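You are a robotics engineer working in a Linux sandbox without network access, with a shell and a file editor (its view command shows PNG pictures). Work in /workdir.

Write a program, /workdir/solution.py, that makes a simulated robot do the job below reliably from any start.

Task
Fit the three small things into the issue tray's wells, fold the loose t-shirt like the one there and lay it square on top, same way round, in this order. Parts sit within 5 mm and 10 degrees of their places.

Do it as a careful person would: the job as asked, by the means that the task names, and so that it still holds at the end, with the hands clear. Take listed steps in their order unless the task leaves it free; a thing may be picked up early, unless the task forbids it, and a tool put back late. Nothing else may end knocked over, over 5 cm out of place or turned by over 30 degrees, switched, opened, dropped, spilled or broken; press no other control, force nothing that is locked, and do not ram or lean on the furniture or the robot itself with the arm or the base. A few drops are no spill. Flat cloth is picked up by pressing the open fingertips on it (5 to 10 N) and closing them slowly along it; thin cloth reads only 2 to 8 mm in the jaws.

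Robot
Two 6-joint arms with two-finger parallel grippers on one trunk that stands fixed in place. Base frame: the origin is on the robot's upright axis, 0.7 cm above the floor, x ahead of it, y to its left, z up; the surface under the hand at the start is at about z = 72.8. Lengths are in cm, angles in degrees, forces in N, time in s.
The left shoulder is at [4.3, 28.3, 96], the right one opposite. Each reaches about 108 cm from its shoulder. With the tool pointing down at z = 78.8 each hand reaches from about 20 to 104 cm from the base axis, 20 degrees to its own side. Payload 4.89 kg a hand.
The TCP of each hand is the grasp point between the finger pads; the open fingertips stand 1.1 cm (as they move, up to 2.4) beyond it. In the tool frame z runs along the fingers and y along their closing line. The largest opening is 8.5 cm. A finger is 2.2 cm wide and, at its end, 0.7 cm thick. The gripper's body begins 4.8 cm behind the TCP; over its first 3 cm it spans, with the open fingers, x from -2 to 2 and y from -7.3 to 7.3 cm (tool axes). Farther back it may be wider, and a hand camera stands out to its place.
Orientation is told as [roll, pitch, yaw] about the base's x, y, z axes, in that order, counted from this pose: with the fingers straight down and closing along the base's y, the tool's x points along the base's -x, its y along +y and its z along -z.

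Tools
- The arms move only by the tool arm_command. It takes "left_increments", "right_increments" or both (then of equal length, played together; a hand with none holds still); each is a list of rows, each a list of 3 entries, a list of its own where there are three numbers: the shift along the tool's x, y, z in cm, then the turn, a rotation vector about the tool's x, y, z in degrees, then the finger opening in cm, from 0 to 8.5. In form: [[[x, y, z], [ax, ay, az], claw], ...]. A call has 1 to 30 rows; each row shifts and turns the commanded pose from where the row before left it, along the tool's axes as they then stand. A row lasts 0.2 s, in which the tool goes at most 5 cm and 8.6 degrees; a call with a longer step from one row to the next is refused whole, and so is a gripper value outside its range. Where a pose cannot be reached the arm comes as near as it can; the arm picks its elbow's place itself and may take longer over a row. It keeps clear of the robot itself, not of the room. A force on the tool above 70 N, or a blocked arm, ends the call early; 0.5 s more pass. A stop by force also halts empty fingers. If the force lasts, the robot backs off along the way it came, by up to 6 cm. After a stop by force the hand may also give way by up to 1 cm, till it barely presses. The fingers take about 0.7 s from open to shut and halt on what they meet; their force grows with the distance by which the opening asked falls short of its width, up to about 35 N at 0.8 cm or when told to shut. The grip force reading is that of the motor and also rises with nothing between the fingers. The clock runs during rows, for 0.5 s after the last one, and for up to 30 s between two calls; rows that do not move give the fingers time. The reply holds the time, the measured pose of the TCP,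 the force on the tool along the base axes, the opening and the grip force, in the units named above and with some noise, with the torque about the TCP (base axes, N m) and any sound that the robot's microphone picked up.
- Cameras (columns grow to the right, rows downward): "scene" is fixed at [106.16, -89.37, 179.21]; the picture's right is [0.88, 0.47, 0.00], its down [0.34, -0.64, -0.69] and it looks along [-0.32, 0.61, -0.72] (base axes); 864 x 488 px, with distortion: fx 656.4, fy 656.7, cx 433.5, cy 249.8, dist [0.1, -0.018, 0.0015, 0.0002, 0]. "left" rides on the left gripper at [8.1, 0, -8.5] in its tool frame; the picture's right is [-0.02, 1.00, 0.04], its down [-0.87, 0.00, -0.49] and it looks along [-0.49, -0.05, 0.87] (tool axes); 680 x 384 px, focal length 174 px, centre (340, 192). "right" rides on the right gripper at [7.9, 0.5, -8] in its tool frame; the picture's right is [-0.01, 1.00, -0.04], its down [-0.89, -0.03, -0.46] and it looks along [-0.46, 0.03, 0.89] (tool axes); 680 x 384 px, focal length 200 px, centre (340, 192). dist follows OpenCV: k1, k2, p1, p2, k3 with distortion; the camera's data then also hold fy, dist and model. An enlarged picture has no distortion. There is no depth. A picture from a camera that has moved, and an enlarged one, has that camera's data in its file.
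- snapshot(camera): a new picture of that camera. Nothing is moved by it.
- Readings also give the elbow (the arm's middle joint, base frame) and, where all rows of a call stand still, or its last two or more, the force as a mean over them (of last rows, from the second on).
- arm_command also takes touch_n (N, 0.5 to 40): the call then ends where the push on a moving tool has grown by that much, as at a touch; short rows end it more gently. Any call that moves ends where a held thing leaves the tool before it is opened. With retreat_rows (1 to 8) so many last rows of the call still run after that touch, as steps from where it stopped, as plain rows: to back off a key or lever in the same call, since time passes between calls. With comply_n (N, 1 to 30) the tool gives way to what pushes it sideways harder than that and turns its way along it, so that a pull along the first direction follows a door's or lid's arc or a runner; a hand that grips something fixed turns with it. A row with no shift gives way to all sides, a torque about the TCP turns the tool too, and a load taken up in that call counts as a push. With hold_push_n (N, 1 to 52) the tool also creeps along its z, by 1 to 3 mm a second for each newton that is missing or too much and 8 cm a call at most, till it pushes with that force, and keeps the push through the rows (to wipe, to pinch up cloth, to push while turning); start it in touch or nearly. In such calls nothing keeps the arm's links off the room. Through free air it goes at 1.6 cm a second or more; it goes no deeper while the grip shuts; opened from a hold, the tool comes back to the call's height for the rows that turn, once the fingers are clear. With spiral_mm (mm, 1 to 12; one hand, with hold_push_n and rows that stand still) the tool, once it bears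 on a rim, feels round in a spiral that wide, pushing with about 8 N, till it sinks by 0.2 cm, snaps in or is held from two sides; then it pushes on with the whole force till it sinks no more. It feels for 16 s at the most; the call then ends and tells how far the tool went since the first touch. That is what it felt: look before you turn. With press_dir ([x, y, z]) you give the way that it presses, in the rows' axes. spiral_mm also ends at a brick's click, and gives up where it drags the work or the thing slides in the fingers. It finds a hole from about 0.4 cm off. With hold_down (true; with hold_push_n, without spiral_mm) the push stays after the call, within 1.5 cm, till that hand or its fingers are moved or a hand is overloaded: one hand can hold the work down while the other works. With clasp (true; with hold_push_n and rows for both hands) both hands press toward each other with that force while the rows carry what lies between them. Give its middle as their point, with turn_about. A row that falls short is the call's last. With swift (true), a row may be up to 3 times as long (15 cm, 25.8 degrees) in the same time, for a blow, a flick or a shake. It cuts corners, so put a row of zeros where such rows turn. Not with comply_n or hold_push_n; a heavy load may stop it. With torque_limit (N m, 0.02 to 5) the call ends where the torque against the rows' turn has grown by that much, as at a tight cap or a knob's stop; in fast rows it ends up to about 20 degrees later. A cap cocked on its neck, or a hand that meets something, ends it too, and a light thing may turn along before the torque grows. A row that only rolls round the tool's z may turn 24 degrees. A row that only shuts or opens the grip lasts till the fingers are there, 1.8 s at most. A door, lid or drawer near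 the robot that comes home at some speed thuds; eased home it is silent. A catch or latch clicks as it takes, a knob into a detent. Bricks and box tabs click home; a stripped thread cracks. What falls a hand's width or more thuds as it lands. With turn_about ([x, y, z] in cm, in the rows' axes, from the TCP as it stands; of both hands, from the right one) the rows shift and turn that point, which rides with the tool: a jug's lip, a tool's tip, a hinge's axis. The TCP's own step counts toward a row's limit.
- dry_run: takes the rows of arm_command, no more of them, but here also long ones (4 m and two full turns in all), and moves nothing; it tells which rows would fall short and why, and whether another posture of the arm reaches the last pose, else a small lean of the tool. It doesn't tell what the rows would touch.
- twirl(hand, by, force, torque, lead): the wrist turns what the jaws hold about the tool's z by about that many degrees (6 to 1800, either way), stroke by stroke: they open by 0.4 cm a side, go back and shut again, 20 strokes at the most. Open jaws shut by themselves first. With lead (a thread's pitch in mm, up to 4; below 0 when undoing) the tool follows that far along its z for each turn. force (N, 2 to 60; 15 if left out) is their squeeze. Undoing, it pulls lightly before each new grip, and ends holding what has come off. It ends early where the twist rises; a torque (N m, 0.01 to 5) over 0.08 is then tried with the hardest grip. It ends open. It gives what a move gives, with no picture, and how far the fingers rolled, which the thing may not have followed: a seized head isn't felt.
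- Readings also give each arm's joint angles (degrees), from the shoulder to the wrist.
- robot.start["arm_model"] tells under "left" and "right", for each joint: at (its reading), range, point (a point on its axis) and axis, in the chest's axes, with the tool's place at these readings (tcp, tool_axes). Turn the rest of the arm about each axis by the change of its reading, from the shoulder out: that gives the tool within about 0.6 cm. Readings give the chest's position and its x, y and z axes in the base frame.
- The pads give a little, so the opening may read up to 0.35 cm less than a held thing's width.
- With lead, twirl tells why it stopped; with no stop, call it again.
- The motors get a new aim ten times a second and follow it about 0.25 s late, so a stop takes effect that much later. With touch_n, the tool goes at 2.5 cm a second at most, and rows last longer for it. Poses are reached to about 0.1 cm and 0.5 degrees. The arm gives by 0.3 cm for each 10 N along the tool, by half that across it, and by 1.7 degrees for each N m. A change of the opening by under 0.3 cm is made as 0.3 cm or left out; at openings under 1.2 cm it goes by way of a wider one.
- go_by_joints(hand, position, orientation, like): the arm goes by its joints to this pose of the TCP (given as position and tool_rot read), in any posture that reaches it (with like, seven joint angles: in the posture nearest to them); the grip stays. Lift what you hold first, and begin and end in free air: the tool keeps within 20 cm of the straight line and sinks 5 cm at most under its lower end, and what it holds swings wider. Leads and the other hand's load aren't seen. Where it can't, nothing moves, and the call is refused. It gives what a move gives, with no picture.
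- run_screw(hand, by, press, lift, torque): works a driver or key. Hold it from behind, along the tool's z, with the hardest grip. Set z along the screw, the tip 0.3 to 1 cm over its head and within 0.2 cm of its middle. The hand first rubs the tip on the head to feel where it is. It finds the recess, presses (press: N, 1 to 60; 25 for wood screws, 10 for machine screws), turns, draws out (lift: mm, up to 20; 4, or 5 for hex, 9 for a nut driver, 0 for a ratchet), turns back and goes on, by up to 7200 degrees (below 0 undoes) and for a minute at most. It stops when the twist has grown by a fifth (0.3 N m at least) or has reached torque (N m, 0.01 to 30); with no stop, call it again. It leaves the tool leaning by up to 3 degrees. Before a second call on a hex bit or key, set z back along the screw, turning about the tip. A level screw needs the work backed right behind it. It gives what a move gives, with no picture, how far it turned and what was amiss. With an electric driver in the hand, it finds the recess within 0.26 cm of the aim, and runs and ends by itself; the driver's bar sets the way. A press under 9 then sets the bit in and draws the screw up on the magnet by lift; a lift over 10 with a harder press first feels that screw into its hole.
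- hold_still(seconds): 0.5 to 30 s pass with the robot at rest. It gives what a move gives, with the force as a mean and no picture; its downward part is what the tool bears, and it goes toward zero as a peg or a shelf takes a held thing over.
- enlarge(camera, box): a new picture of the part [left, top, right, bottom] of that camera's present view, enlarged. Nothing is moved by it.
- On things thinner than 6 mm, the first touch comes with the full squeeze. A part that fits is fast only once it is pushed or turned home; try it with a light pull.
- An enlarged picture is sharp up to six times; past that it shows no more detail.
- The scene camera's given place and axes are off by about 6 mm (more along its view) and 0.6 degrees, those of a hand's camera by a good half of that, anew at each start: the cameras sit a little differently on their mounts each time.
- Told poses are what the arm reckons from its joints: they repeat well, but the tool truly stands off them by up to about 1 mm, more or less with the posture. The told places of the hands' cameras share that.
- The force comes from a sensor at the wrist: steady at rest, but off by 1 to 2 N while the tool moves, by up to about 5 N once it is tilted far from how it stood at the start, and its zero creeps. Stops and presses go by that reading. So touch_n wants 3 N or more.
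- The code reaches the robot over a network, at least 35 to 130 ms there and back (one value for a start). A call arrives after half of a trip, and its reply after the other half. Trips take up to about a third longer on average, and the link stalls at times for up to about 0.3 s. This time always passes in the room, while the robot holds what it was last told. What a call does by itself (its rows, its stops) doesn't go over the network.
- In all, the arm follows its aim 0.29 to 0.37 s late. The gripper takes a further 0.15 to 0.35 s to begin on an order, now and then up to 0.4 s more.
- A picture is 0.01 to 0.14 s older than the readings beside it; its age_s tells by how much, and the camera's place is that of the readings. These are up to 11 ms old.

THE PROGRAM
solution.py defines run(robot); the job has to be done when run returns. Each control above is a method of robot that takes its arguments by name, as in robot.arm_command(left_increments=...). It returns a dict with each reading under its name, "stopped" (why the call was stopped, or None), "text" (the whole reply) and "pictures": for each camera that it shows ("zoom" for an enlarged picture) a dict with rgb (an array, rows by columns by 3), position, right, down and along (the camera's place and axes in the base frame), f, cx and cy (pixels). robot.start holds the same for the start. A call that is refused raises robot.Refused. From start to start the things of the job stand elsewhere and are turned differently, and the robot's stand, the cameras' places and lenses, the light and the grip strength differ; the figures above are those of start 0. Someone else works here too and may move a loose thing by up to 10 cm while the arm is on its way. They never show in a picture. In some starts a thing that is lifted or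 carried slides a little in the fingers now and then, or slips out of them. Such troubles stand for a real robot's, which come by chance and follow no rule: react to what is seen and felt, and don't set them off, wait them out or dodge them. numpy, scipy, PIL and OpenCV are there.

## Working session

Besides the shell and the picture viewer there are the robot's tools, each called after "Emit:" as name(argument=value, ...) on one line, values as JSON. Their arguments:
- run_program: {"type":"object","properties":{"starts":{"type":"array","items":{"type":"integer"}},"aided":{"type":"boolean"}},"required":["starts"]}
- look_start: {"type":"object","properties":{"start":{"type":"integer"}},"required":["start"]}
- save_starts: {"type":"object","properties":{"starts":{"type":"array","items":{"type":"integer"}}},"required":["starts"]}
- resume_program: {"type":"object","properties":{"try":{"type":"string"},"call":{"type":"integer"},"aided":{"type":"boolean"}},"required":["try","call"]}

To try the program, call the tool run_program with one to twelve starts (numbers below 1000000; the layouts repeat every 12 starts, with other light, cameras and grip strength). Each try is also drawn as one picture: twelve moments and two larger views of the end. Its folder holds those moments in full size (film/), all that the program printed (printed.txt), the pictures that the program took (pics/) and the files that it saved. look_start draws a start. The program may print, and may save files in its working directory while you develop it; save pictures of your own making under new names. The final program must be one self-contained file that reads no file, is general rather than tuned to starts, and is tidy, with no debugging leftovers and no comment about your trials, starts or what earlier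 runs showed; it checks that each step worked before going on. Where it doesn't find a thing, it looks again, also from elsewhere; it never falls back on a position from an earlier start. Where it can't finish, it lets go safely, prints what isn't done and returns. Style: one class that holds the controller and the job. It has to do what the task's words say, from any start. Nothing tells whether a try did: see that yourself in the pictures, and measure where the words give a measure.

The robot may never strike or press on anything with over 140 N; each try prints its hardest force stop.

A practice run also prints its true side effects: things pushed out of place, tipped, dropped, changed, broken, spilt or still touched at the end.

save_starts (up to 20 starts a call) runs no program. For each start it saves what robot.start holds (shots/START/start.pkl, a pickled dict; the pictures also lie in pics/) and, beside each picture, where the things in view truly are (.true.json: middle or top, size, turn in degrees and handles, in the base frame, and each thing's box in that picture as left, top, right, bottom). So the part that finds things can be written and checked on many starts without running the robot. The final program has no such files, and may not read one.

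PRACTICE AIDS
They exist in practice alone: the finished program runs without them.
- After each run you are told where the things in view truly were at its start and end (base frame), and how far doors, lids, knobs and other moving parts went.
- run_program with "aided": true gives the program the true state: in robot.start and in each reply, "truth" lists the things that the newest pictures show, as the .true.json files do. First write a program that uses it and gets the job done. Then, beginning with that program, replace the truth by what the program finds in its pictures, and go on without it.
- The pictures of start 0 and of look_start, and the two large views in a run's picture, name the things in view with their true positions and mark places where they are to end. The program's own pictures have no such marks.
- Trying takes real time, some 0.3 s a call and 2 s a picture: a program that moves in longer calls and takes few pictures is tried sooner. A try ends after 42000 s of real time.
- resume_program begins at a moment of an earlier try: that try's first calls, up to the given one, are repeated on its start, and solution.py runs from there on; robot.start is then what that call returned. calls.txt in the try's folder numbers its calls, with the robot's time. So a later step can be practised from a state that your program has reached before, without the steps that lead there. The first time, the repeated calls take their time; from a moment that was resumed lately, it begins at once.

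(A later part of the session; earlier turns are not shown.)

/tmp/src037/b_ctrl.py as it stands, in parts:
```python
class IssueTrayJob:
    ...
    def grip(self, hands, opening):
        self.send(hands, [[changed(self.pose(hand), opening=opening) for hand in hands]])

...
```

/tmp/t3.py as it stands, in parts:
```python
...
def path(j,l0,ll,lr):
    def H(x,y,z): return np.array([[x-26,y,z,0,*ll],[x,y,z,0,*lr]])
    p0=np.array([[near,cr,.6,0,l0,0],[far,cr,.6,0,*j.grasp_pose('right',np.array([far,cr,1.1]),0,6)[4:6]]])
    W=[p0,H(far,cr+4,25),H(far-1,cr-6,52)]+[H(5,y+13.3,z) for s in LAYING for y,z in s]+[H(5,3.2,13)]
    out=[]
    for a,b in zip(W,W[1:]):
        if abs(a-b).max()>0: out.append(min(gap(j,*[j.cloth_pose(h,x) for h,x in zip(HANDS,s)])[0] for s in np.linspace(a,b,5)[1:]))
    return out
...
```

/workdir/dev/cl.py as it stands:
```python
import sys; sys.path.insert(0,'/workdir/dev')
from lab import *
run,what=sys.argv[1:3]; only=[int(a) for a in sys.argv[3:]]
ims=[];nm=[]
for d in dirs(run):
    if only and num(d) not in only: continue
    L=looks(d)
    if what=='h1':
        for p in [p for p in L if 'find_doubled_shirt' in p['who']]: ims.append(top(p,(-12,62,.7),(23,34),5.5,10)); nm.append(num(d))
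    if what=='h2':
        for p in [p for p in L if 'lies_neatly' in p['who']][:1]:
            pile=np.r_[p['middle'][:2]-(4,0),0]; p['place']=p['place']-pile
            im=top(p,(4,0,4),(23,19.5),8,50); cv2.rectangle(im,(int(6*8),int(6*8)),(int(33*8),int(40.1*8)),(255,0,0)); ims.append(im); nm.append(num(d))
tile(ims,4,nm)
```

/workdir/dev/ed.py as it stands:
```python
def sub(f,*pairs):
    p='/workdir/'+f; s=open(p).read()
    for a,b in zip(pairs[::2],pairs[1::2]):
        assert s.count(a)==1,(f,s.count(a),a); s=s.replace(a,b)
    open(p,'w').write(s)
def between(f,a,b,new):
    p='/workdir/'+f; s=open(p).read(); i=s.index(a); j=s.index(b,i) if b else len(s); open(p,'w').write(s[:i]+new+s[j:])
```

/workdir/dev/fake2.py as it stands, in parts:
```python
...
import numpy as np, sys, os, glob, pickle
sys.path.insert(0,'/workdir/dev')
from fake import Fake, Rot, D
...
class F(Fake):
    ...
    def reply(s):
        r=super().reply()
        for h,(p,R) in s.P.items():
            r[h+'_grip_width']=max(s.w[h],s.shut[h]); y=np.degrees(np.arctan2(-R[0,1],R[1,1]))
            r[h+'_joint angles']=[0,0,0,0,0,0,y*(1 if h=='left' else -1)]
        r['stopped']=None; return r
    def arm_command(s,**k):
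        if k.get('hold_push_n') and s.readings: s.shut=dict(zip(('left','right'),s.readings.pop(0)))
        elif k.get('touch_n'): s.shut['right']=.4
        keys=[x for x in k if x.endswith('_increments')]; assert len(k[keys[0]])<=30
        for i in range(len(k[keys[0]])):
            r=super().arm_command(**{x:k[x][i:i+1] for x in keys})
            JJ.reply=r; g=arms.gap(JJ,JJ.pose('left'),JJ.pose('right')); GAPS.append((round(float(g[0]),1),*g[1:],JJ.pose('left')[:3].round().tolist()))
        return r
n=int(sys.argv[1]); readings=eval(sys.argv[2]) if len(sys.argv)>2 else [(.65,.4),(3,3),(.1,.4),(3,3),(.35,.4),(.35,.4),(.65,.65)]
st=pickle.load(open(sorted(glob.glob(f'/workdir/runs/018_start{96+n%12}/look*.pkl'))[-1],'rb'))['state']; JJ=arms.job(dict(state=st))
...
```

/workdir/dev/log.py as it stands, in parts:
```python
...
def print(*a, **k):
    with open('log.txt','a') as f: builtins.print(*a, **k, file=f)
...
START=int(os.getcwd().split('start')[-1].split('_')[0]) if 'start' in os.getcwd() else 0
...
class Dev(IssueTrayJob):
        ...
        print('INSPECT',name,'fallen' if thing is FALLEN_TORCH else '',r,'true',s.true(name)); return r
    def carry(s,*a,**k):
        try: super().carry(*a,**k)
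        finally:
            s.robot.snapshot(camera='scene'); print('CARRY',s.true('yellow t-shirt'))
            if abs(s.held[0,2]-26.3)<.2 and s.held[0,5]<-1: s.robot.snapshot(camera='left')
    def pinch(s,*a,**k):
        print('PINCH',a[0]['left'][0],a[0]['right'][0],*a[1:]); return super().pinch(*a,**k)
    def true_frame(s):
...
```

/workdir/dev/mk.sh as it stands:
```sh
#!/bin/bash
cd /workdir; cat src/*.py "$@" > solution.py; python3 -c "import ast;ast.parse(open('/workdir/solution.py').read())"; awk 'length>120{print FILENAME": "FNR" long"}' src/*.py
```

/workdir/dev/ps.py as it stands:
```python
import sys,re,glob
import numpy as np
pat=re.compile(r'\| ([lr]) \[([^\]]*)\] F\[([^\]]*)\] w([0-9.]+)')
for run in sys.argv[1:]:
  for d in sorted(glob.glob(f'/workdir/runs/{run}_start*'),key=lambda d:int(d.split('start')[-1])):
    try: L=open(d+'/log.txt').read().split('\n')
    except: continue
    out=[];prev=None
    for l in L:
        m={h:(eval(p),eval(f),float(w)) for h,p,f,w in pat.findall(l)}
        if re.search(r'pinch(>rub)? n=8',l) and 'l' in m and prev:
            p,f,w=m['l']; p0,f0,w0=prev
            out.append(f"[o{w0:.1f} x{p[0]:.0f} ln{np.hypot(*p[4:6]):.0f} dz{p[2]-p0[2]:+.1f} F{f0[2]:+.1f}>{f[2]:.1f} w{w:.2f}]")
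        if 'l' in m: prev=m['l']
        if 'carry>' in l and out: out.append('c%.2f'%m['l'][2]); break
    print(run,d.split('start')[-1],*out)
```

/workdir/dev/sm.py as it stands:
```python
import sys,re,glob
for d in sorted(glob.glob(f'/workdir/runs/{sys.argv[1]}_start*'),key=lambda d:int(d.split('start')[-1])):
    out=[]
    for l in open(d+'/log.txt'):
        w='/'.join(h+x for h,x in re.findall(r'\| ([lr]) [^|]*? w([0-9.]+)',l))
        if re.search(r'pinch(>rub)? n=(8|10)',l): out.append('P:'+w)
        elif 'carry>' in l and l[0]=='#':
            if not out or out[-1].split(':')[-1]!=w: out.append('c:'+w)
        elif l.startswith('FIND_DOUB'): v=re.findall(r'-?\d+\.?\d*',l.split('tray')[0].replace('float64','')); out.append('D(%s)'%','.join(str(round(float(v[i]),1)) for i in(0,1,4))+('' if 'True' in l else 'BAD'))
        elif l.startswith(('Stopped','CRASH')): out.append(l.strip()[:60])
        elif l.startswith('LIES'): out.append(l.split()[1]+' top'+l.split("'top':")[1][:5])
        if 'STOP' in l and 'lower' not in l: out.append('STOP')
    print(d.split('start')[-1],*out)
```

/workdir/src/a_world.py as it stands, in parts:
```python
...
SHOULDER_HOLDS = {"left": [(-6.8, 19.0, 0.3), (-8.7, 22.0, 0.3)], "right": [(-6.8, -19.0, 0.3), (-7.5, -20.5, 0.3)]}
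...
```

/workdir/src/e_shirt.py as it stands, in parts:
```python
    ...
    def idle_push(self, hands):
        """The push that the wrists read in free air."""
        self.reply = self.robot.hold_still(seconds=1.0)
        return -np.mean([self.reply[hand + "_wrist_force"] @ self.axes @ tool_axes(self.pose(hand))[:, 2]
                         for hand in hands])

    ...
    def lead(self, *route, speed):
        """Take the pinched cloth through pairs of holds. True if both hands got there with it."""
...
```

```bash
cd /workdir && cat dev/fake.py | head -40 && python3 - <<'EOF'
import sys; sys.path.insert(0,'/workdir/dev')
from ed import *
sub('dev/fake2.py',"    def arm_command(s,**k):\n        if k.get('hold","    def hold_still(s,**k): return s.reply()\n    def arm_command(s,**k):\n        if k.get('hold","(.35,.4),(.35,.4),(.65,.65)]","(.35,.4),(.35,.4),(.35,.4),(.35,.4),(.65,.65)]")
sub('dev/log.py',"print('PINCH',a[0]['left'][0],a[0]['right'][0],*a[1:]); return super().pinch(*a,**k)","print('PINCH',{h:(np.array(v[0][0]),*v[1:]) for h,v in a[0].items()},*a[1:]); return super().pinch(*a,**k)\n    def idle_push(s,h):\n        r=super().idle_push(h); print('IDLE',h,round(r,2),[s.reply[x+'_wrist_force'] for x in h]); return r",
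 "    def carry(s,*a,**k):\n        try: super().carry(*a,**k)","    def lead(s,*a,**k):\n        try: return super().lead(*a,**k)")
sub('dev/sm.py',"'carry>' in l","('carry>' in l or 'lead' in l)")
sub('dev/ps.py',"'carry>' in l","('carry>' in l or 'lead' in l)")
EOF
dev/mk.sh dev/log.py && python3 dev/fake2.py 1 && grep -E 'PINCH|IDLE|rub' /tmp/fake/x_start1/log.txt | cut -c1-200
```

```text
"""Kinematic stand-in that checks row limits and syntax before a real try."""
import numpy as np, pickle, sys, os
from scipy.spatial.transform import Rotation as Rot
sys.path.insert(0,'/workdir/dev')
import util
D=np.diag([-1.,1,-1])
import glob
Z=util.load(sorted(glob.glob('/workdir/runs/007_start10/pics/*zoom.png'))[1])
class Fake:
    class Refused(Exception): pass
    def __init__(s,n):
        s.start=util.start(n); s.T=list(util.truth(n%12).values()); s.start['truth']=s.T; s.t=0
        s.P={h:(np.array(s.start[h+'_position']),D.copy()) for h in('left','right')}; s.w={'left':8.5,'right':8.5}
    def reply(s):
        r=dict(s.start); r['clock']=round(s.t,1)
        for h,(p,R) in s.P.items():
            r[h+'_position']=list(np.round(p,2).tolist()); r[h+'_tool_rot']=np.round(Rot.from_matrix(R@D).as_euler('xyz',degrees=True),1).tolist(); r[h+'_grip_width']=max(s.w[h],.28)
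        r['pictures']=dict(r['pictures'],zoom=Z); return r
    def arm_command(s,left_increments=None,right_increments=None,**k):
        m=3 if k.get('swift') else 1
        if left_increments and right_increments: assert len(left_increments)==len(right_increments)
        for h,rows in(('left',left_increments),('right',right_increments)):
            if not rows: continue
            assert len(rows)<=30; p,R=s.P[h]; n=len(rows)
            for d,w,c in rows:
                assert np.linalg.norm(d)<=5*m and np.linalg.norm(w)<=8.6*m and 0<=c<=8.5,(d,w,c)
                p=p+R@d; R=R@Rot.from_rotvec(w,degrees=True).as_matrix(); s.w[h]=c
            s.P[h]=(p,R)
        s.t+=n*.2+.6; return s.reply()
    def snapshot(s,**k): return s.reply()
    enlarge=hold_still=snapshot
if __name__=='__main__':
    for n in map(int,sys.argv[1:]):
        d=f'/tmp/fake/x_start{n}'; os.makedirs(d,exist_ok=True); os.chdir(d); open('log.txt','w')
        g={}; exec(compile(open('/workdir/solution.py').read().replace(': return\n',': pass\n'),'/workdir/solution.py','exec'),g); f=Fake(n); g['run'](f); print(n,'ok',round(f.t,1),[l.strip() for l in open('log.txt') if 'UNREACH' in l][:5])
1 t 571.2
(7.1, 'w3', 'cam', [-23.0, 44.0, 55.0])
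PINCH {'left': (array([11.81, 69.16,  0.3 ]), 0.0, 3.1)} -22.0 3.1 0.15 0.5
IDLE ['left'] -0.0 [[0.0, 0.0, 0.0]]
#8 [1s t=38.4] pinch_shoulders>pinch>pinch>rub n=8 | l [11.3, 69.4, 3.3, -22.0, 12.1, -4.9] F[0.0, 0.0, 0.0] w0.65
#9 [1s t=41.6] pinch_shoulders>pinch>pinch>rub n=4 | l [11.3, 69.4, 3.3, -22.0, 12.1, -4.9] F[0.0, 0.0, 0.0] w3.7199999999999998
IDLE ['left'] -0.0 [[0.0, 0.0, 0.0]]
#14 [1s t=51.2] pinch_shoulders>pinch>pinch>rub n=8 | l [10.8, 72.8, 3.3, -21.9, 10.2, -4.1] F[0.0, 0.0, 0.0] w0.1
#15 [1s t=54.4] pinch_shoulders>pinch>pinch>rub n=4 | l [10.8, 72.8, 3.3, -21.9, 10.2, -4.1] F[0.0, 0.0, 0.0] w3.3600000000000003
IDLE ['left'] -0.0 [[0.0, 0.0, 0.0]]
#20 [1s t=64.0] pinch_shoulders>pinch>pinch>rub n=8 | l [10.8, 72.8, 3.3, -22.0, 10.2, -4.1] F[0.0, 0.0, 0.0] w0.35
PINCH {'right': (array([-2.42, 33.93,  0.3 ]), 0.0, 4.5)} -22.0 4.2 0.24 0.55
IDLE ['right'] -0.0 [[0.0, 0.0, 0.0]]
#24 [1s t=72.8] pinch_shoulders>pinch>pinch>rub n=8 | r [-2.4, 33.9, 3.0, -22.0, -0.0, -0.0] F[0.0, 0.0, 0.0] w0.4
PINCH {'left': (array([-0.7, 81. ,  0.3]), 0.0, 3.1)} 0.0 3.1 0.15 0.5
IDLE ['left'] -0.0 [[0.0, 0.0, 0.0]]
#40 [1s t=140.8] pinch_shoulders>pinch>pinch>rub n=8 | l [-0.7, 81.0, 3.1, -0.0, -0.0, -0.0] F[0.0, 0.0, 0.0] w0.35
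PINCH {'right': (array([-0.7, 43. ,  0.3]), 0.0, 3.1)} 0.0 4.2 0.24 0.55
IDLE ['right'] -0.0 [[0.0, 0.0, 0.0]]
#44 [1s t=149.6] pinch_shoulders>pinch>pinch>rub n=8 | r [-0.9, 43.0, 3.2, 0.1, 4.0, 0.0] F[0.0, 0.0, 0.0] w0.4
PINCH {'left': (array([-25.7,  48.7,   0.6]), 24.0, 6.0), 'right': (array([ 0.5, 48.7,  0.6]), 0.0, 6.6)} 0 10.0 0.56 1.3
IDLE ['left', 'right'] -0.0 [[0.0, 0.0, 0.0], [0.0, 0.0, 0.0]]
#84 [2s t=295.2] fold_onto_pile>pinch>pinch>rub n=10 | l [-26.5, 48.7, 3.3, -0.0, 24.0, -0.0] F[0.0, 0.0, 0.0] w0.65 | r [0.0, 48.7, 3.1, -0.0, 16.0, -0.0] F[0.0, 0.0, 0.0] w0.65
```

```bash
cd /workdir && cat > dev/t1.py <<'EOF'
# exercises the fallback spot and the early-loss branch
if START in (36002,36003): SHOULDER_HOLDS['left']=SHOULDER_HOLDS['left'][::-1]
if START in (120,2407):
    _lead=Dev.lead; once=[1]
    def lead(s,*route,speed):
        if once:
            once.pop(); h='left' if START==120 else 'right'; a=s.held; b=route[0]
            _lead(s,a+(b-a)*.35,speed=speed); s.grip([h],3.0); _lead(s,a+(b-a)*.6,speed=speed); s.grip([h],0); return False
        return _lead(s,*route,speed=speed)
    Dev.lead=lead
EOF
dev/mk.sh dev/log.py dev/t1.py && python3 dev/fake2.py 0
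```

```text
0 t 575.2
(7.2, 'w3', 'cam', [-23.0, 44.0, 55.0])
```

Emit:
run_program(starts=[2400,2403,2407,36001,36002,36003,122,36008,36010,99,116,120], aided=true)

```text
start 2400: the program ran to its end; ended at 275 s after 168 calls; force stops 0; side effects: none; picture: runs/038_start2400/film.png
truly, at the start (base frame, cm): log book middle [69.2, 30.0, 73.7], turned -82.0 degrees; earpiece case middle [94.9, -23.9, 74.0], turned -130.0 degrees; torch middle [85.1, -25.2, 77.5], turned -109.0 degrees; yellow t-shirt middle [86.3, 11.0, 73.3], its own corners (two of the hem, then the upper outer ends) [[110.0, 36.6, 73.0], [105.1, -12.9, 73.0], [70.3, -24.4, 73.1], [103.9, 39.1, 73.1]], the middle of its top edge [98.7, 1.0, 73.4], 61% lying open; issue tray middle [85.1, -47.3, 73.9], turned -96.0 degrees; folded yellow t-shirt middle [89.7, -47.7, 74.2]
truly, at the end (base frame, cm): log book middle [64.6, -35.1, 74.3], turned -96.0 degrees; earpiece case middle [63.4, -46.2, 74.6], turned -94.0 degrees; torch middle [62.3, -56.1, 78.1], turned -108.0 degrees; yellow t-shirt middle [87.8, -47.8, 76.4], its own corners (two of the hem, then the upper outer ends) [[102.5, -50.6, 75.3], [104.3, -54.3, 75.3], [92.9, -41.2, 76.8], [92.3, -52.8, 75.3]], the middle of its top edge [104.4, -49.0, 77.0], 24% lying open; issue tray middle [84.9, -47.3, 73.9], turned -96.0 degrees; folded yellow t-shirt middle [89.5, -47.8, 74.1]

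start 2403: the program ran to its end; ended at 273 s after 159 calls; force stops 0; side effects: none; picture: runs/038_start2403/film.png
truly, at the start (base frame, cm): log book middle [70.0, 30.8, 74.4], turned -92.0 degrees; earpiece case middle [93.0, -20.7, 74.7], turned -58.0 degrees; torch middle [85.4, -22.4, 78.1], turned -106.0 degrees; yellow t-shirt middle [86.6, 10.9, 73.9], its own corners (two of the hem, then the upper outer ends) [[109.6, 37.2, 73.7], [106.1, -12.4, 73.7], [71.6, -24.8, 73.8], [103.4, 39.5, 73.8]], the middle of its top edge [99.3, 1.2, 74.1], 61% lying open; cleaning cloth middle [21.0, -90.0, 73.6], its own corners [[33.1, -76.3, 73.6], [8.2, -77.6, 73.6], [9.3, -102.8, 73.6], [34.2, -101.5, 73.6]], 100% lying open
truly, at the end (base frame, cm): log book middle [66.2, -35.7, 75.0], turned -95.0 degrees; earpiece case middle [65.4, -46.8, 75.3], turned -96.0 degrees; torch middle [64.6, -56.9, 78.7], turned -106.0 degrees; yellow t-shirt middle [90.4, -47.3, 77.0], its own corners (two of the hem, then the upper outer ends) [[106.9, -48.3, 76.0], [107.0, -53.2, 76.0], [94.8, -40.1, 76.8], [95.0, -54.1, 75.9]], the middle of its top edge [106.9, -49.3, 76.7], 26% lying open; issue tray middle [86.8, -47.4, 74.6], turned -94.0 degrees; folded yellow t-shirt middle [91.4, -47.8, 74.8]

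start 2407: the program ran to its end; ended at 169 s after 115 calls; force stops 0; side effects: none; picture: runs/038_start2407/film.png
truly, at the start (base frame, cm): log book middle [69.7, 28.1, 75.2], turned -89.0 degrees; earpiece case middle [92.0, -15.0, 75.5], turned -90.0 degrees; torch middle [85.8, -22.8, 79.0], turned -71.0 degrees; yellow t-shirt middle [85.8, 12.7, 74.8], its own corners (two of the hem, then the upper outer ends) [[108.4, 39.4, 74.5], [105.6, -10.3, 74.5], [71.3, -23.2, 74.6], [102.2, 41.6, 74.6]], the middle of its top edge [98.6, 3.3, 74.9], 61% lying open
truly, at the end (base frame, cm): log book middle [66.0, -34.3, 75.8], turned -93.0 degrees; earpiece case middle [65.3, -45.4, 76.1], turned -92.0 degrees; torch middle [64.9, -55.3, 79.6], turned -71.0 degrees; yellow t-shirt middle [86.6, 13.2, 74.9], its own corners (two of the hem, then the upper outer ends) [[109.0, 37.9, 74.5], [106.3, -9.7, 74.5], [75.4, -22.1, 74.4], [101.7, 37.5, 74.8]], the middle of its top edge [97.1, 9.5, 74.9], 57% lying open; issue tray middle [87.0, -45.5, 75.4], turned -93.0 degrees; folded yellow t-shirt middle [91.6, -45.8, 75.7]

start 36001: the program ran to its end; ended at 263 s after 159 calls; force stops 0; side effects: none; picture: runs/038_start36001/film.png
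truly, at the start (base frame, cm): log book middle [65.4, 26.2, 75.1], turned -97.0 degrees; earpiece case middle [93.4, -15.5, 75.4], turned -85.0 degrees; torch middle [80.3, -20.1, 78.8], turned -106.0 degrees; yellow t-shirt middle [84.3, 16.3, 74.7], its own corners (two of the hem, then the upper outer ends) [[106.5, 43.3, 74.4], [104.5, -6.4, 74.4], [70.4, -19.9, 74.5], [100.2, 45.5, 74.5]], the middle of its top edge [97.3, 7.1, 74.8], 61% lying open; issue tray middle [86.6, -41.9, 75.3], turned -92.0 degrees; folded yellow t-shirt middle [91.2, -42.1, 75.5]
truly, at the end (base frame, cm): log book middle [65.4, -30.8, 75.7], turned -92.0 degrees; earpiece case middle [65.1, -41.8, 76.0], turned -93.0 degrees; torch middle [64.6, -51.9, 79.4], turned -106.0 degrees; yellow t-shirt middle [89.9, -42.0, 77.7], its own corners (two of the hem, then the upper outer ends) [[106.3, -42.2, 76.7], [105.9, -46.8, 76.7], [93.2, -35.1, 77.5], [94.8, -48.6, 76.6]], the middle of its top edge [106.8, -43.2, 78.5], 26% lying open; issue tray middle [86.6, -41.7, 75.3], turned -92.0 degrees; folded yellow t-shirt middle [91.2, -41.9, 75.5]

start 36002: the program ran to its end; ended at 308 s after 183 calls; force stops 0; side effects: none; picture: runs/038_start36002/film.png
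truly, at the start (base frame, cm): log book middle [66.8, 20.0, 74.4], turned -89.0 degrees; earpiece case middle [89.8, -24.7, 74.7], turned -105.0 degrees; torch middle [82.9, -30.4, 78.1], turned -94.0 degrees; yellow t-shirt middle [85.5, 6.4, 73.9], its own corners (two of the hem, then the upper outer ends) [[110.6, 30.7, 73.7], [103.0, -18.4, 73.7], [67.6, -28.0, 73.8], [104.7, 33.6, 73.8]], the middle of its top edge [97.4, -4.3, 74.1], 61% lying open; issue tray middle [81.1, -51.7, 74.6], turned -99.0 degrees; folded yellow t-shirt middle [85.7, -52.4, 74.8]
truly, at the end (base frame, cm): log book middle [61.4, -38.3, 75.0], turned -100.0 degrees; earpiece case middle [59.6, -49.2, 75.3], turned -99.0 degrees; torch middle [58.0, -59.0, 78.7], turned -95.0 degrees; yellow t-shirt middle [84.4, -52.1, 77.0], its own corners (two of the hem, then the upper outer ends) [[97.9, -54.8, 75.9], [101.0, -60.6, 75.9], [88.5, -46.3, 76.7], [90.7, -59.2, 75.9]], the middle of its top edge [101.8, -55.4, 76.0], 27% lying open; issue tray middle [81.1, -51.4, 74.6], turned -99.0 degrees; folded yellow t-shirt middle [85.7, -52.1, 74.8]

start 36003: the program ran to its end; ended at 285 s after 168 calls; force stops 0; side effects: none; picture: runs/038_start36003/film.png
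truly, at the start (base frame, cm): log book middle [70.0, 30.8, 74.4], turned -92.0 degrees; earpiece case middle [93.0, -20.7, 74.7], turned -58.0 degrees; torch middle [85.4, -22.4, 78.1], turned -106.0 degrees; yellow t-shirt middle [86.6, 10.9, 73.9], its own corners (two of the hem, then the upper outer ends) [[109.6, 37.2, 73.7], [106.1, -12.4, 73.7], [71.6, -24.8, 73.8], [103.4, 39.5, 73.8]], the middle of its top edge [99.3, 1.2, 74.1], 61% lying open; issue tray middle [87.0, -47.4, 74.6], turned -94.0 degrees
truly, at the end (base frame, cm): log book middle [66.1, -35.8, 75.0], turned -95.0 degrees; earpiece case middle [65.3, -46.9, 75.3], turned -97.0 degrees; torch middle [64.6, -56.8, 78.7], turned -107.0 degrees; yellow t-shirt middle [89.6, -47.5, 76.9], its own corners (two of the hem, then the upper outer ends) [[104.2, -50.3, 76.0], [106.0, -52.1, 75.9], [94.2, -40.8, 76.8], [94.8, -53.4, 75.9]], the middle of its top edge [106.9, -49.8, 77.2], 26% lying open; issue tray middle [86.8, -47.4, 74.6], turned -94.0 degrees; folded yellow t-shirt middle [91.4, -47.7, 74.8]

start 122: the program ran to its end; ended at 269 s after 165 calls; force stops 0; side effects: none; picture: runs/038_start122/film.png
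truly, at the start (base frame, cm): log book middle [66.8, 20.0, 74.4], turned -89.0 degrees; earpiece case middle [89.8, -24.7, 74.7], turned -105.0 degrees; torch middle [82.9, -30.4, 78.1], turned -94.0 degrees; yellow t-shirt middle [85.5, 6.5, 73.9], its own corners (two of the hem, then the upper outer ends) [[110.6, 30.8, 73.7], [103.0, -18.4, 73.7], [67.6, -27.9, 73.8], [104.6, 33.6, 73.8]], the middle of its top edge [97.4, -4.2, 74.1], 61% lying open; issue tray middle [81.1, -51.7, 74.6], turned -99.0 degrees; folded yellow t-shirt middle [85.7, -52.3, 74.8]
truly, at the end (base frame, cm): log book middle [61.3, -38.3, 75.0], turned -99.0 degrees; earpiece case middle [59.6, -49.2, 75.3], turned -98.0 degrees; torch middle [58.2, -59.0, 78.7], turned -95.0 degrees; yellow t-shirt middle [84.0, -52.1, 76.8], its own corners (two of the hem, then the upper outer ends) [[99.5, -53.7, 76.0], [99.2, -60.5, 76.0], [88.1, -45.1, 76.8], [89.7, -60.4, 75.9]], the middle of its top edge [100.3, -55.0, 76.9], 26% lying open; issue tray middle [81.1, -51.6, 74.6], turned -99.0 degrees; folded yellow t-shirt middle [85.6, -52.3, 74.8]

start 36008: the program ran to its end; ended at 296 s after 179 calls; force stops 0; side effects: none; picture: runs/038_start36008/film.png
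truly, at the start (base frame, cm): log book middle [66.2, 16.4, 74.5], turned -117.0 degrees; earpiece case middle [83.2, -26.8, 74.8], turned -80.0 degrees; torch middle [91.2, -20.8, 78.2], turned -84.0 degrees; yellow t-shirt middle [84.6, 6.1, 74.0], its own corners (two of the hem, then the upper outer ends) [[108.9, 31.3, 73.7], [102.9, -18.1, 73.7], [67.9, -28.9, 73.9], [102.8, 33.9, 73.9]], the middle of its top edge [96.8, -4.2, 74.2], 61% lying open; issue tray middle [82.2, -52.1, 74.7], turned -97.0 degrees
truly, at the end (base frame, cm): log book middle [61.9, -39.5, 75.1], turned -97.0 degrees; earpiece case middle [60.5, -50.4, 75.4], turned -96.0 degrees; torch middle [59.4, -60.3, 78.8], turned -85.0 degrees; yellow t-shirt middle [85.2, -52.4, 77.0], its own corners (two of the hem, then the upper outer ends) [[101.7, -53.3, 76.1], [101.9, -59.5, 76.0], [89.1, -46.6, 77.5], [88.6, -58.9, 76.0]], the middle of its top edge [102.0, -54.8, 77.3], 27% lying open; issue tray middle [82.1, -52.0, 74.7], turned -97.0 degrees; folded yellow t-shirt middle [86.7, -52.5, 74.9]

start 36010: the program ran to its end; ended at 341 s after 194 calls; force stops 0; side effects: none; picture: runs/038_start36010/film.png
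truly, at the start (base frame, cm): log book middle [67.1, 31.0, 73.8], turned -67.0 degrees; earpiece case middle [91.8, -23.4, 74.1], turned -97.0 degrees; torch middle [92.1, -15.6, 77.5], turned -111.0 degrees; yellow t-shirt middle [85.5, 12.1, 73.3], its own corners (two of the hem, then the upper outer ends) [[108.2, 38.7, 73.0], [105.2, -11.0, 73.0], [70.8, -23.7, 73.2], [102.0, 40.9, 73.2]], the middle of its top edge [98.3, 2.6, 73.5], 61% lying open; issue tray middle [86.4, -46.1, 74.0], turned -94.0 degrees; folded yellow t-shirt middle [91.0, -46.4, 74.2]
truly, at the end (base frame, cm): log book middle [65.7, -34.9, 74.4], turned -94.0 degrees; earpiece case middle [64.8, -45.8, 74.7], turned -93.0 degrees; torch middle [64.2, -55.8, 78.1], turned -122.0 degrees; yellow t-shirt middle [89.7, -46.2, 76.3], its own corners (two of the hem, then the upper outer ends) [[104.2, -48.3, 75.4], [106.0, -53.0, 75.3], [94.0, -40.0, 76.1], [95.5, -52.8, 75.3]], the middle of its top edge [106.5, -48.5, 75.9], 27% lying open; issue tray middle [86.5, -46.2, 74.0], turned -94.0 degrees; folded yellow t-shirt middle [91.2, -46.5, 74.2]

start 99: the program ran to its end; ended at 267 s after 159 calls; force stops 0; side effects: none; picture: runs/038_start99/film.png
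truly, at the start (base frame, cm): log book middle [70.0, 30.8, 74.4], turned -92.0 degrees; earpiece case middle [93.0, -20.7, 74.7], turned -58.0 degrees; torch middle [85.4, -22.4, 78.1], turned -106.0 degrees; yellow t-shirt middle [86.6, 10.9, 73.9], its own corners (two of the hem, then the upper outer ends) [[109.6, 37.2, 73.7], [106.1, -12.4, 73.7], [71.6, -24.8, 73.8], [103.4, 39.5, 73.8]], the middle of its top edge [99.3, 1.2, 74.1], 61% lying open
truly, at the end (base frame, cm): log book middle [66.2, -35.9, 75.0], turned -94.0 degrees; earpiece case middle [65.3, -46.9, 75.3], turned -96.0 degrees; torch middle [64.6, -56.8, 78.7], turned -107.0 degrees; yellow t-shirt middle [89.6, -47.3, 76.9], its own corners (two of the hem, then the upper outer ends) [[103.5, -51.1, 75.9], [106.7, -52.8, 76.0], [94.5, -40.7, 76.8], [93.9, -52.0, 75.9]], the middle of its top edge [106.7, -49.2, 76.2], 28% lying open; issue tray middle [87.0, -47.5, 74.6], turned -94.0 degrees; folded yellow t-shirt middle [91.6, -47.8, 74.8]; new speaker middle [80.2, 53.2, 74.1], turned -141.0 degrees

start 116: the program ran to its end; ended at 250 s after 159 calls; force stops 0; side effects: none; picture: runs/038_start116/film.png
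truly, at the start (base frame, cm): log book middle [66.2, 16.4, 74.5], turned -117.0 degrees; earpiece case middle [83.2, -26.8, 74.8], turned -80.0 degrees; torch middle [91.2, -20.8, 78.2], turned -84.0 degrees; yellow t-shirt middle [84.6, 6.1, 74.0], its own corners (two of the hem, then the upper outer ends) [[108.9, 31.3, 73.7], [102.9, -18.1, 73.7], [67.9, -28.9, 73.9], [102.8, 33.9, 73.9]], the middle of its top edge [96.8, -4.2, 74.2], 61% lying open; issue tray middle [82.2, -52.1, 74.7], turned -97.0 degrees
truly, at the end (base frame, cm): log book middle [61.9, -39.7, 75.1], turned -97.0 degrees; earpiece case middle [60.5, -50.5, 75.4], turned -96.0 degrees; torch middle [59.2, -60.5, 78.8], turned -85.0 degrees; yellow t-shirt middle [85.0, -52.6, 76.9], its own corners (two of the hem, then the upper outer ends) [[99.0, -56.0, 76.1], [101.7, -58.2, 76.1], [90.0, -45.6, 76.8], [89.2, -59.5, 76.0]], the middle of its top edge [102.1, -55.3, 76.2], 27% lying open; issue tray middle [82.1, -52.1, 74.7], turned -97.0 degrees; folded yellow t-shirt middle [86.7, -52.7, 74.9]

start 120: the program ran to its end; ended at 177 s after 115 calls; force stops 0; side effects: none; picture: runs/038_start120/film.png
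truly, at the start (base frame, cm): log book middle [69.2, 30.0, 73.7], turned -82.0 degrees; earpiece case middle [94.9, -23.9, 74.0], turned -130.0 degrees; torch middle [85.1, -25.2, 77.5], turned -109.0 degrees; yellow t-shirt middle [86.3, 11.0, 73.3], its own corners (two of the hem, then the upper outer ends) [[110.0, 36.6, 73.0], [105.1, -12.9, 73.0], [70.3, -24.4, 73.1], [103.9, 39.1, 73.1]], the middle of its top edge [98.7, 1.0, 73.4], 61% lying open; issue tray middle [85.1, -47.3, 73.9], turned -96.0 degrees
truly, at the end (base frame, cm): log book middle [64.6, -35.2, 74.3], turned -96.0 degrees; earpiece case middle [63.6, -46.1, 74.6], turned -94.0 degrees; torch middle [62.7, -56.1, 78.1], turned -109.0 degrees; yellow t-shirt middle [86.8, 10.9, 73.5], its own corners (two of the hem, then the upper outer ends) [[110.3, 36.1, 73.0], [106.0, -12.1, 73.0], [74.6, -23.1, 73.0], [104.9, 37.2, 73.2]], the middle of its top edge [92.8, 1.2, 73.4], 58% lying open; issue tray middle [85.1, -47.3, 73.9], turned -96.0 degrees; folded yellow t-shirt middle [89.7, -47.7, 74.2]
```

```bash
cd /workdir && python3 dev/sm.py 038; grep -h IDLE runs/038_start*/log.txt | grep -v "'right'" | awk '{printf "%s ",$3}'; echo; python3 dev/cl.py 038 h1; cp pics/o.png pics/h1.png; python3 dev/fin.py 038
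```

```text
99 P:l0.36 P:r0.36 c:l0.36/r0.36 D(5.9,62.3,-28.0) P:l0.79/r0.67 c:l0.72/r0.65 True top 5.5,
116 P:l0.33 P:r0.4 c:l0.33/r0.4 D(6.1,62.3,-28.2) P:l0.84/r0.73 c:l0.73/r0.68 c:l0.68/r0.68 True top 5.6,
120 P:l0.32 P:r0.4 c:l0.32/r0.4 c:l3.04 c:l0.0/r0.4 c:l0.0 Stopped: an arm did not get to its place (out of reach)
122 P:l0.52 P:l0.28 P:r0.48 c:l0.28/r0.44 D(5.9,62.6,-28.0) P:l0.76/r0.84 c:l0.72/r0.8 c:l0.68/r0.8 True top 5.2,
2400 P:l0.32 P:r0.41 c:l0.32/r0.35 D(5.7,62.2,-28.0) P:l0.84/r0.76 c:l0.76/r0.76 c:l0.73/r0.76 True top 6.0,
2403 P:l0.36 P:r0.36 c:l0.33/r0.36 D(5.8,62.2,-27.8) P:l0.76/r0.73 c:l0.69/r0.73 c:l0.63/r0.73 True top 5.8,
2407 P:l0.32 P:r0.36 c:l0.32/r0.36 c:r3.02 c:l0.32/r0.0 c:r0.0 Stopped: an arm did not get to its place (out of reach)
36001 P:l0.42 P:r0.34 c:l0.34/r0.34 D(5.8,62.2,-28.2) P:l0.8/r0.76 c:l0.72/r0.72 c:l0.68/r0.72 c:l0.72/r0.72 True top 5.9,
36002 P:l0.0 P:l0.29 P:r0.44 c:l0.29/r0.44 c:l0.29/r0.39 D(5.8,62.4,-28.6) P:l0.83/r0.75 c:l0.81/r0.73 c:l0.75/r0.73 True top 6.2,
36003 P:l0.21 P:r0.36 c:l0.21/r0.36 D(6.0,62.6,-28.4) P:l0.76/r0.67 c:l0.67/r0.63 True top 5.7,
36008 STOP P:l0.28 P:r0.43 c:l0.28/r0.43 D(5.9,62.2,-28.0) P:l0.84/r0.78 c:l0.78/r0.71 c:l0.71/r0.71 True top 5.8,
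36010 STOP P:l0.64 P:l0.25 P:r0.39 c:l0.25/r0.36 D(5.9,62.2,-28.4) P:l0.84/r0.87 c:l0.76/r0.81 c:l0.73/r0.81 True top 5.4,
-1.49 0.23 0.35 -0.33 -0.58 0.44 -0.51 -0.25 -0.77 -0.4 0.48 -0.13 -0.13 -0.59 -0.67 
99 tray [-11.5  13.5   0.    0.5] 0.71 out near/right/far/left [0.1 0.3 0.4 1.9] size [34.6 29.2] print [-2.2  0.1]
116 tray [-11.5  12.9   0.    0.8] 0.59 out near/right/far/left [-0.3  0.3  1.1  0.3] size [34.9 27.6] print [-1.7 -0.2]
120 no fold picture 0
122 tray [-11.   13.4   0.    1.5] 0.74 out near/right/far/left [-0.3 -0.3  0.   0.5] size [33.8 27.2] print [-2.   1.1]
2400 tray [-11.5  13.5   0.    0.2] 0.68 out near/right/far/left [-0.9 -0.1  0.4 -0.1] size [33.6 26.8] print [-2.2  0.6]
2403 tray [-11.2  13.5   0.    0.5] 0.71 out near/right/far/left [-0.9 -0.3  1.4  1.1] size [34.6 27.8] print [-2.1  0.4]
2407 no fold picture 0
36001 tray [-12.6  13.    0.    1. ] 0.7 out near/right/far/left [-1.1  0.3  1.6  0.3] size [34.6 27.6] print [-1.8 -0.1]
36002 tray [-11.3  13.8   0.    0.2] 0.68 out near/right/far/left [-0.7  0.5  1.4  0.3] size [34.8 27.8] print [-1.1  0.4]
36003 tray [-11.2  12.7   0.    0. ] 0.7 out near/right/far/left [0.3 0.1 0.6 0.9] size [35. 28.] print [-2.3 -0.2]
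36008 tray [-11.2  12.9   0.    1. ] 0.75 out near/right/far/left [-0.5  0.7  1.2  0.5] size [34.8 28.2] print [-2.7  0.2]
36010 tray [-11.   13.8   0.    0.5] 0.69 out near/right/far/left [-0.3  0.3  0.8  0.5] size [34.6 27.8] print [-1.8  0.8]
```

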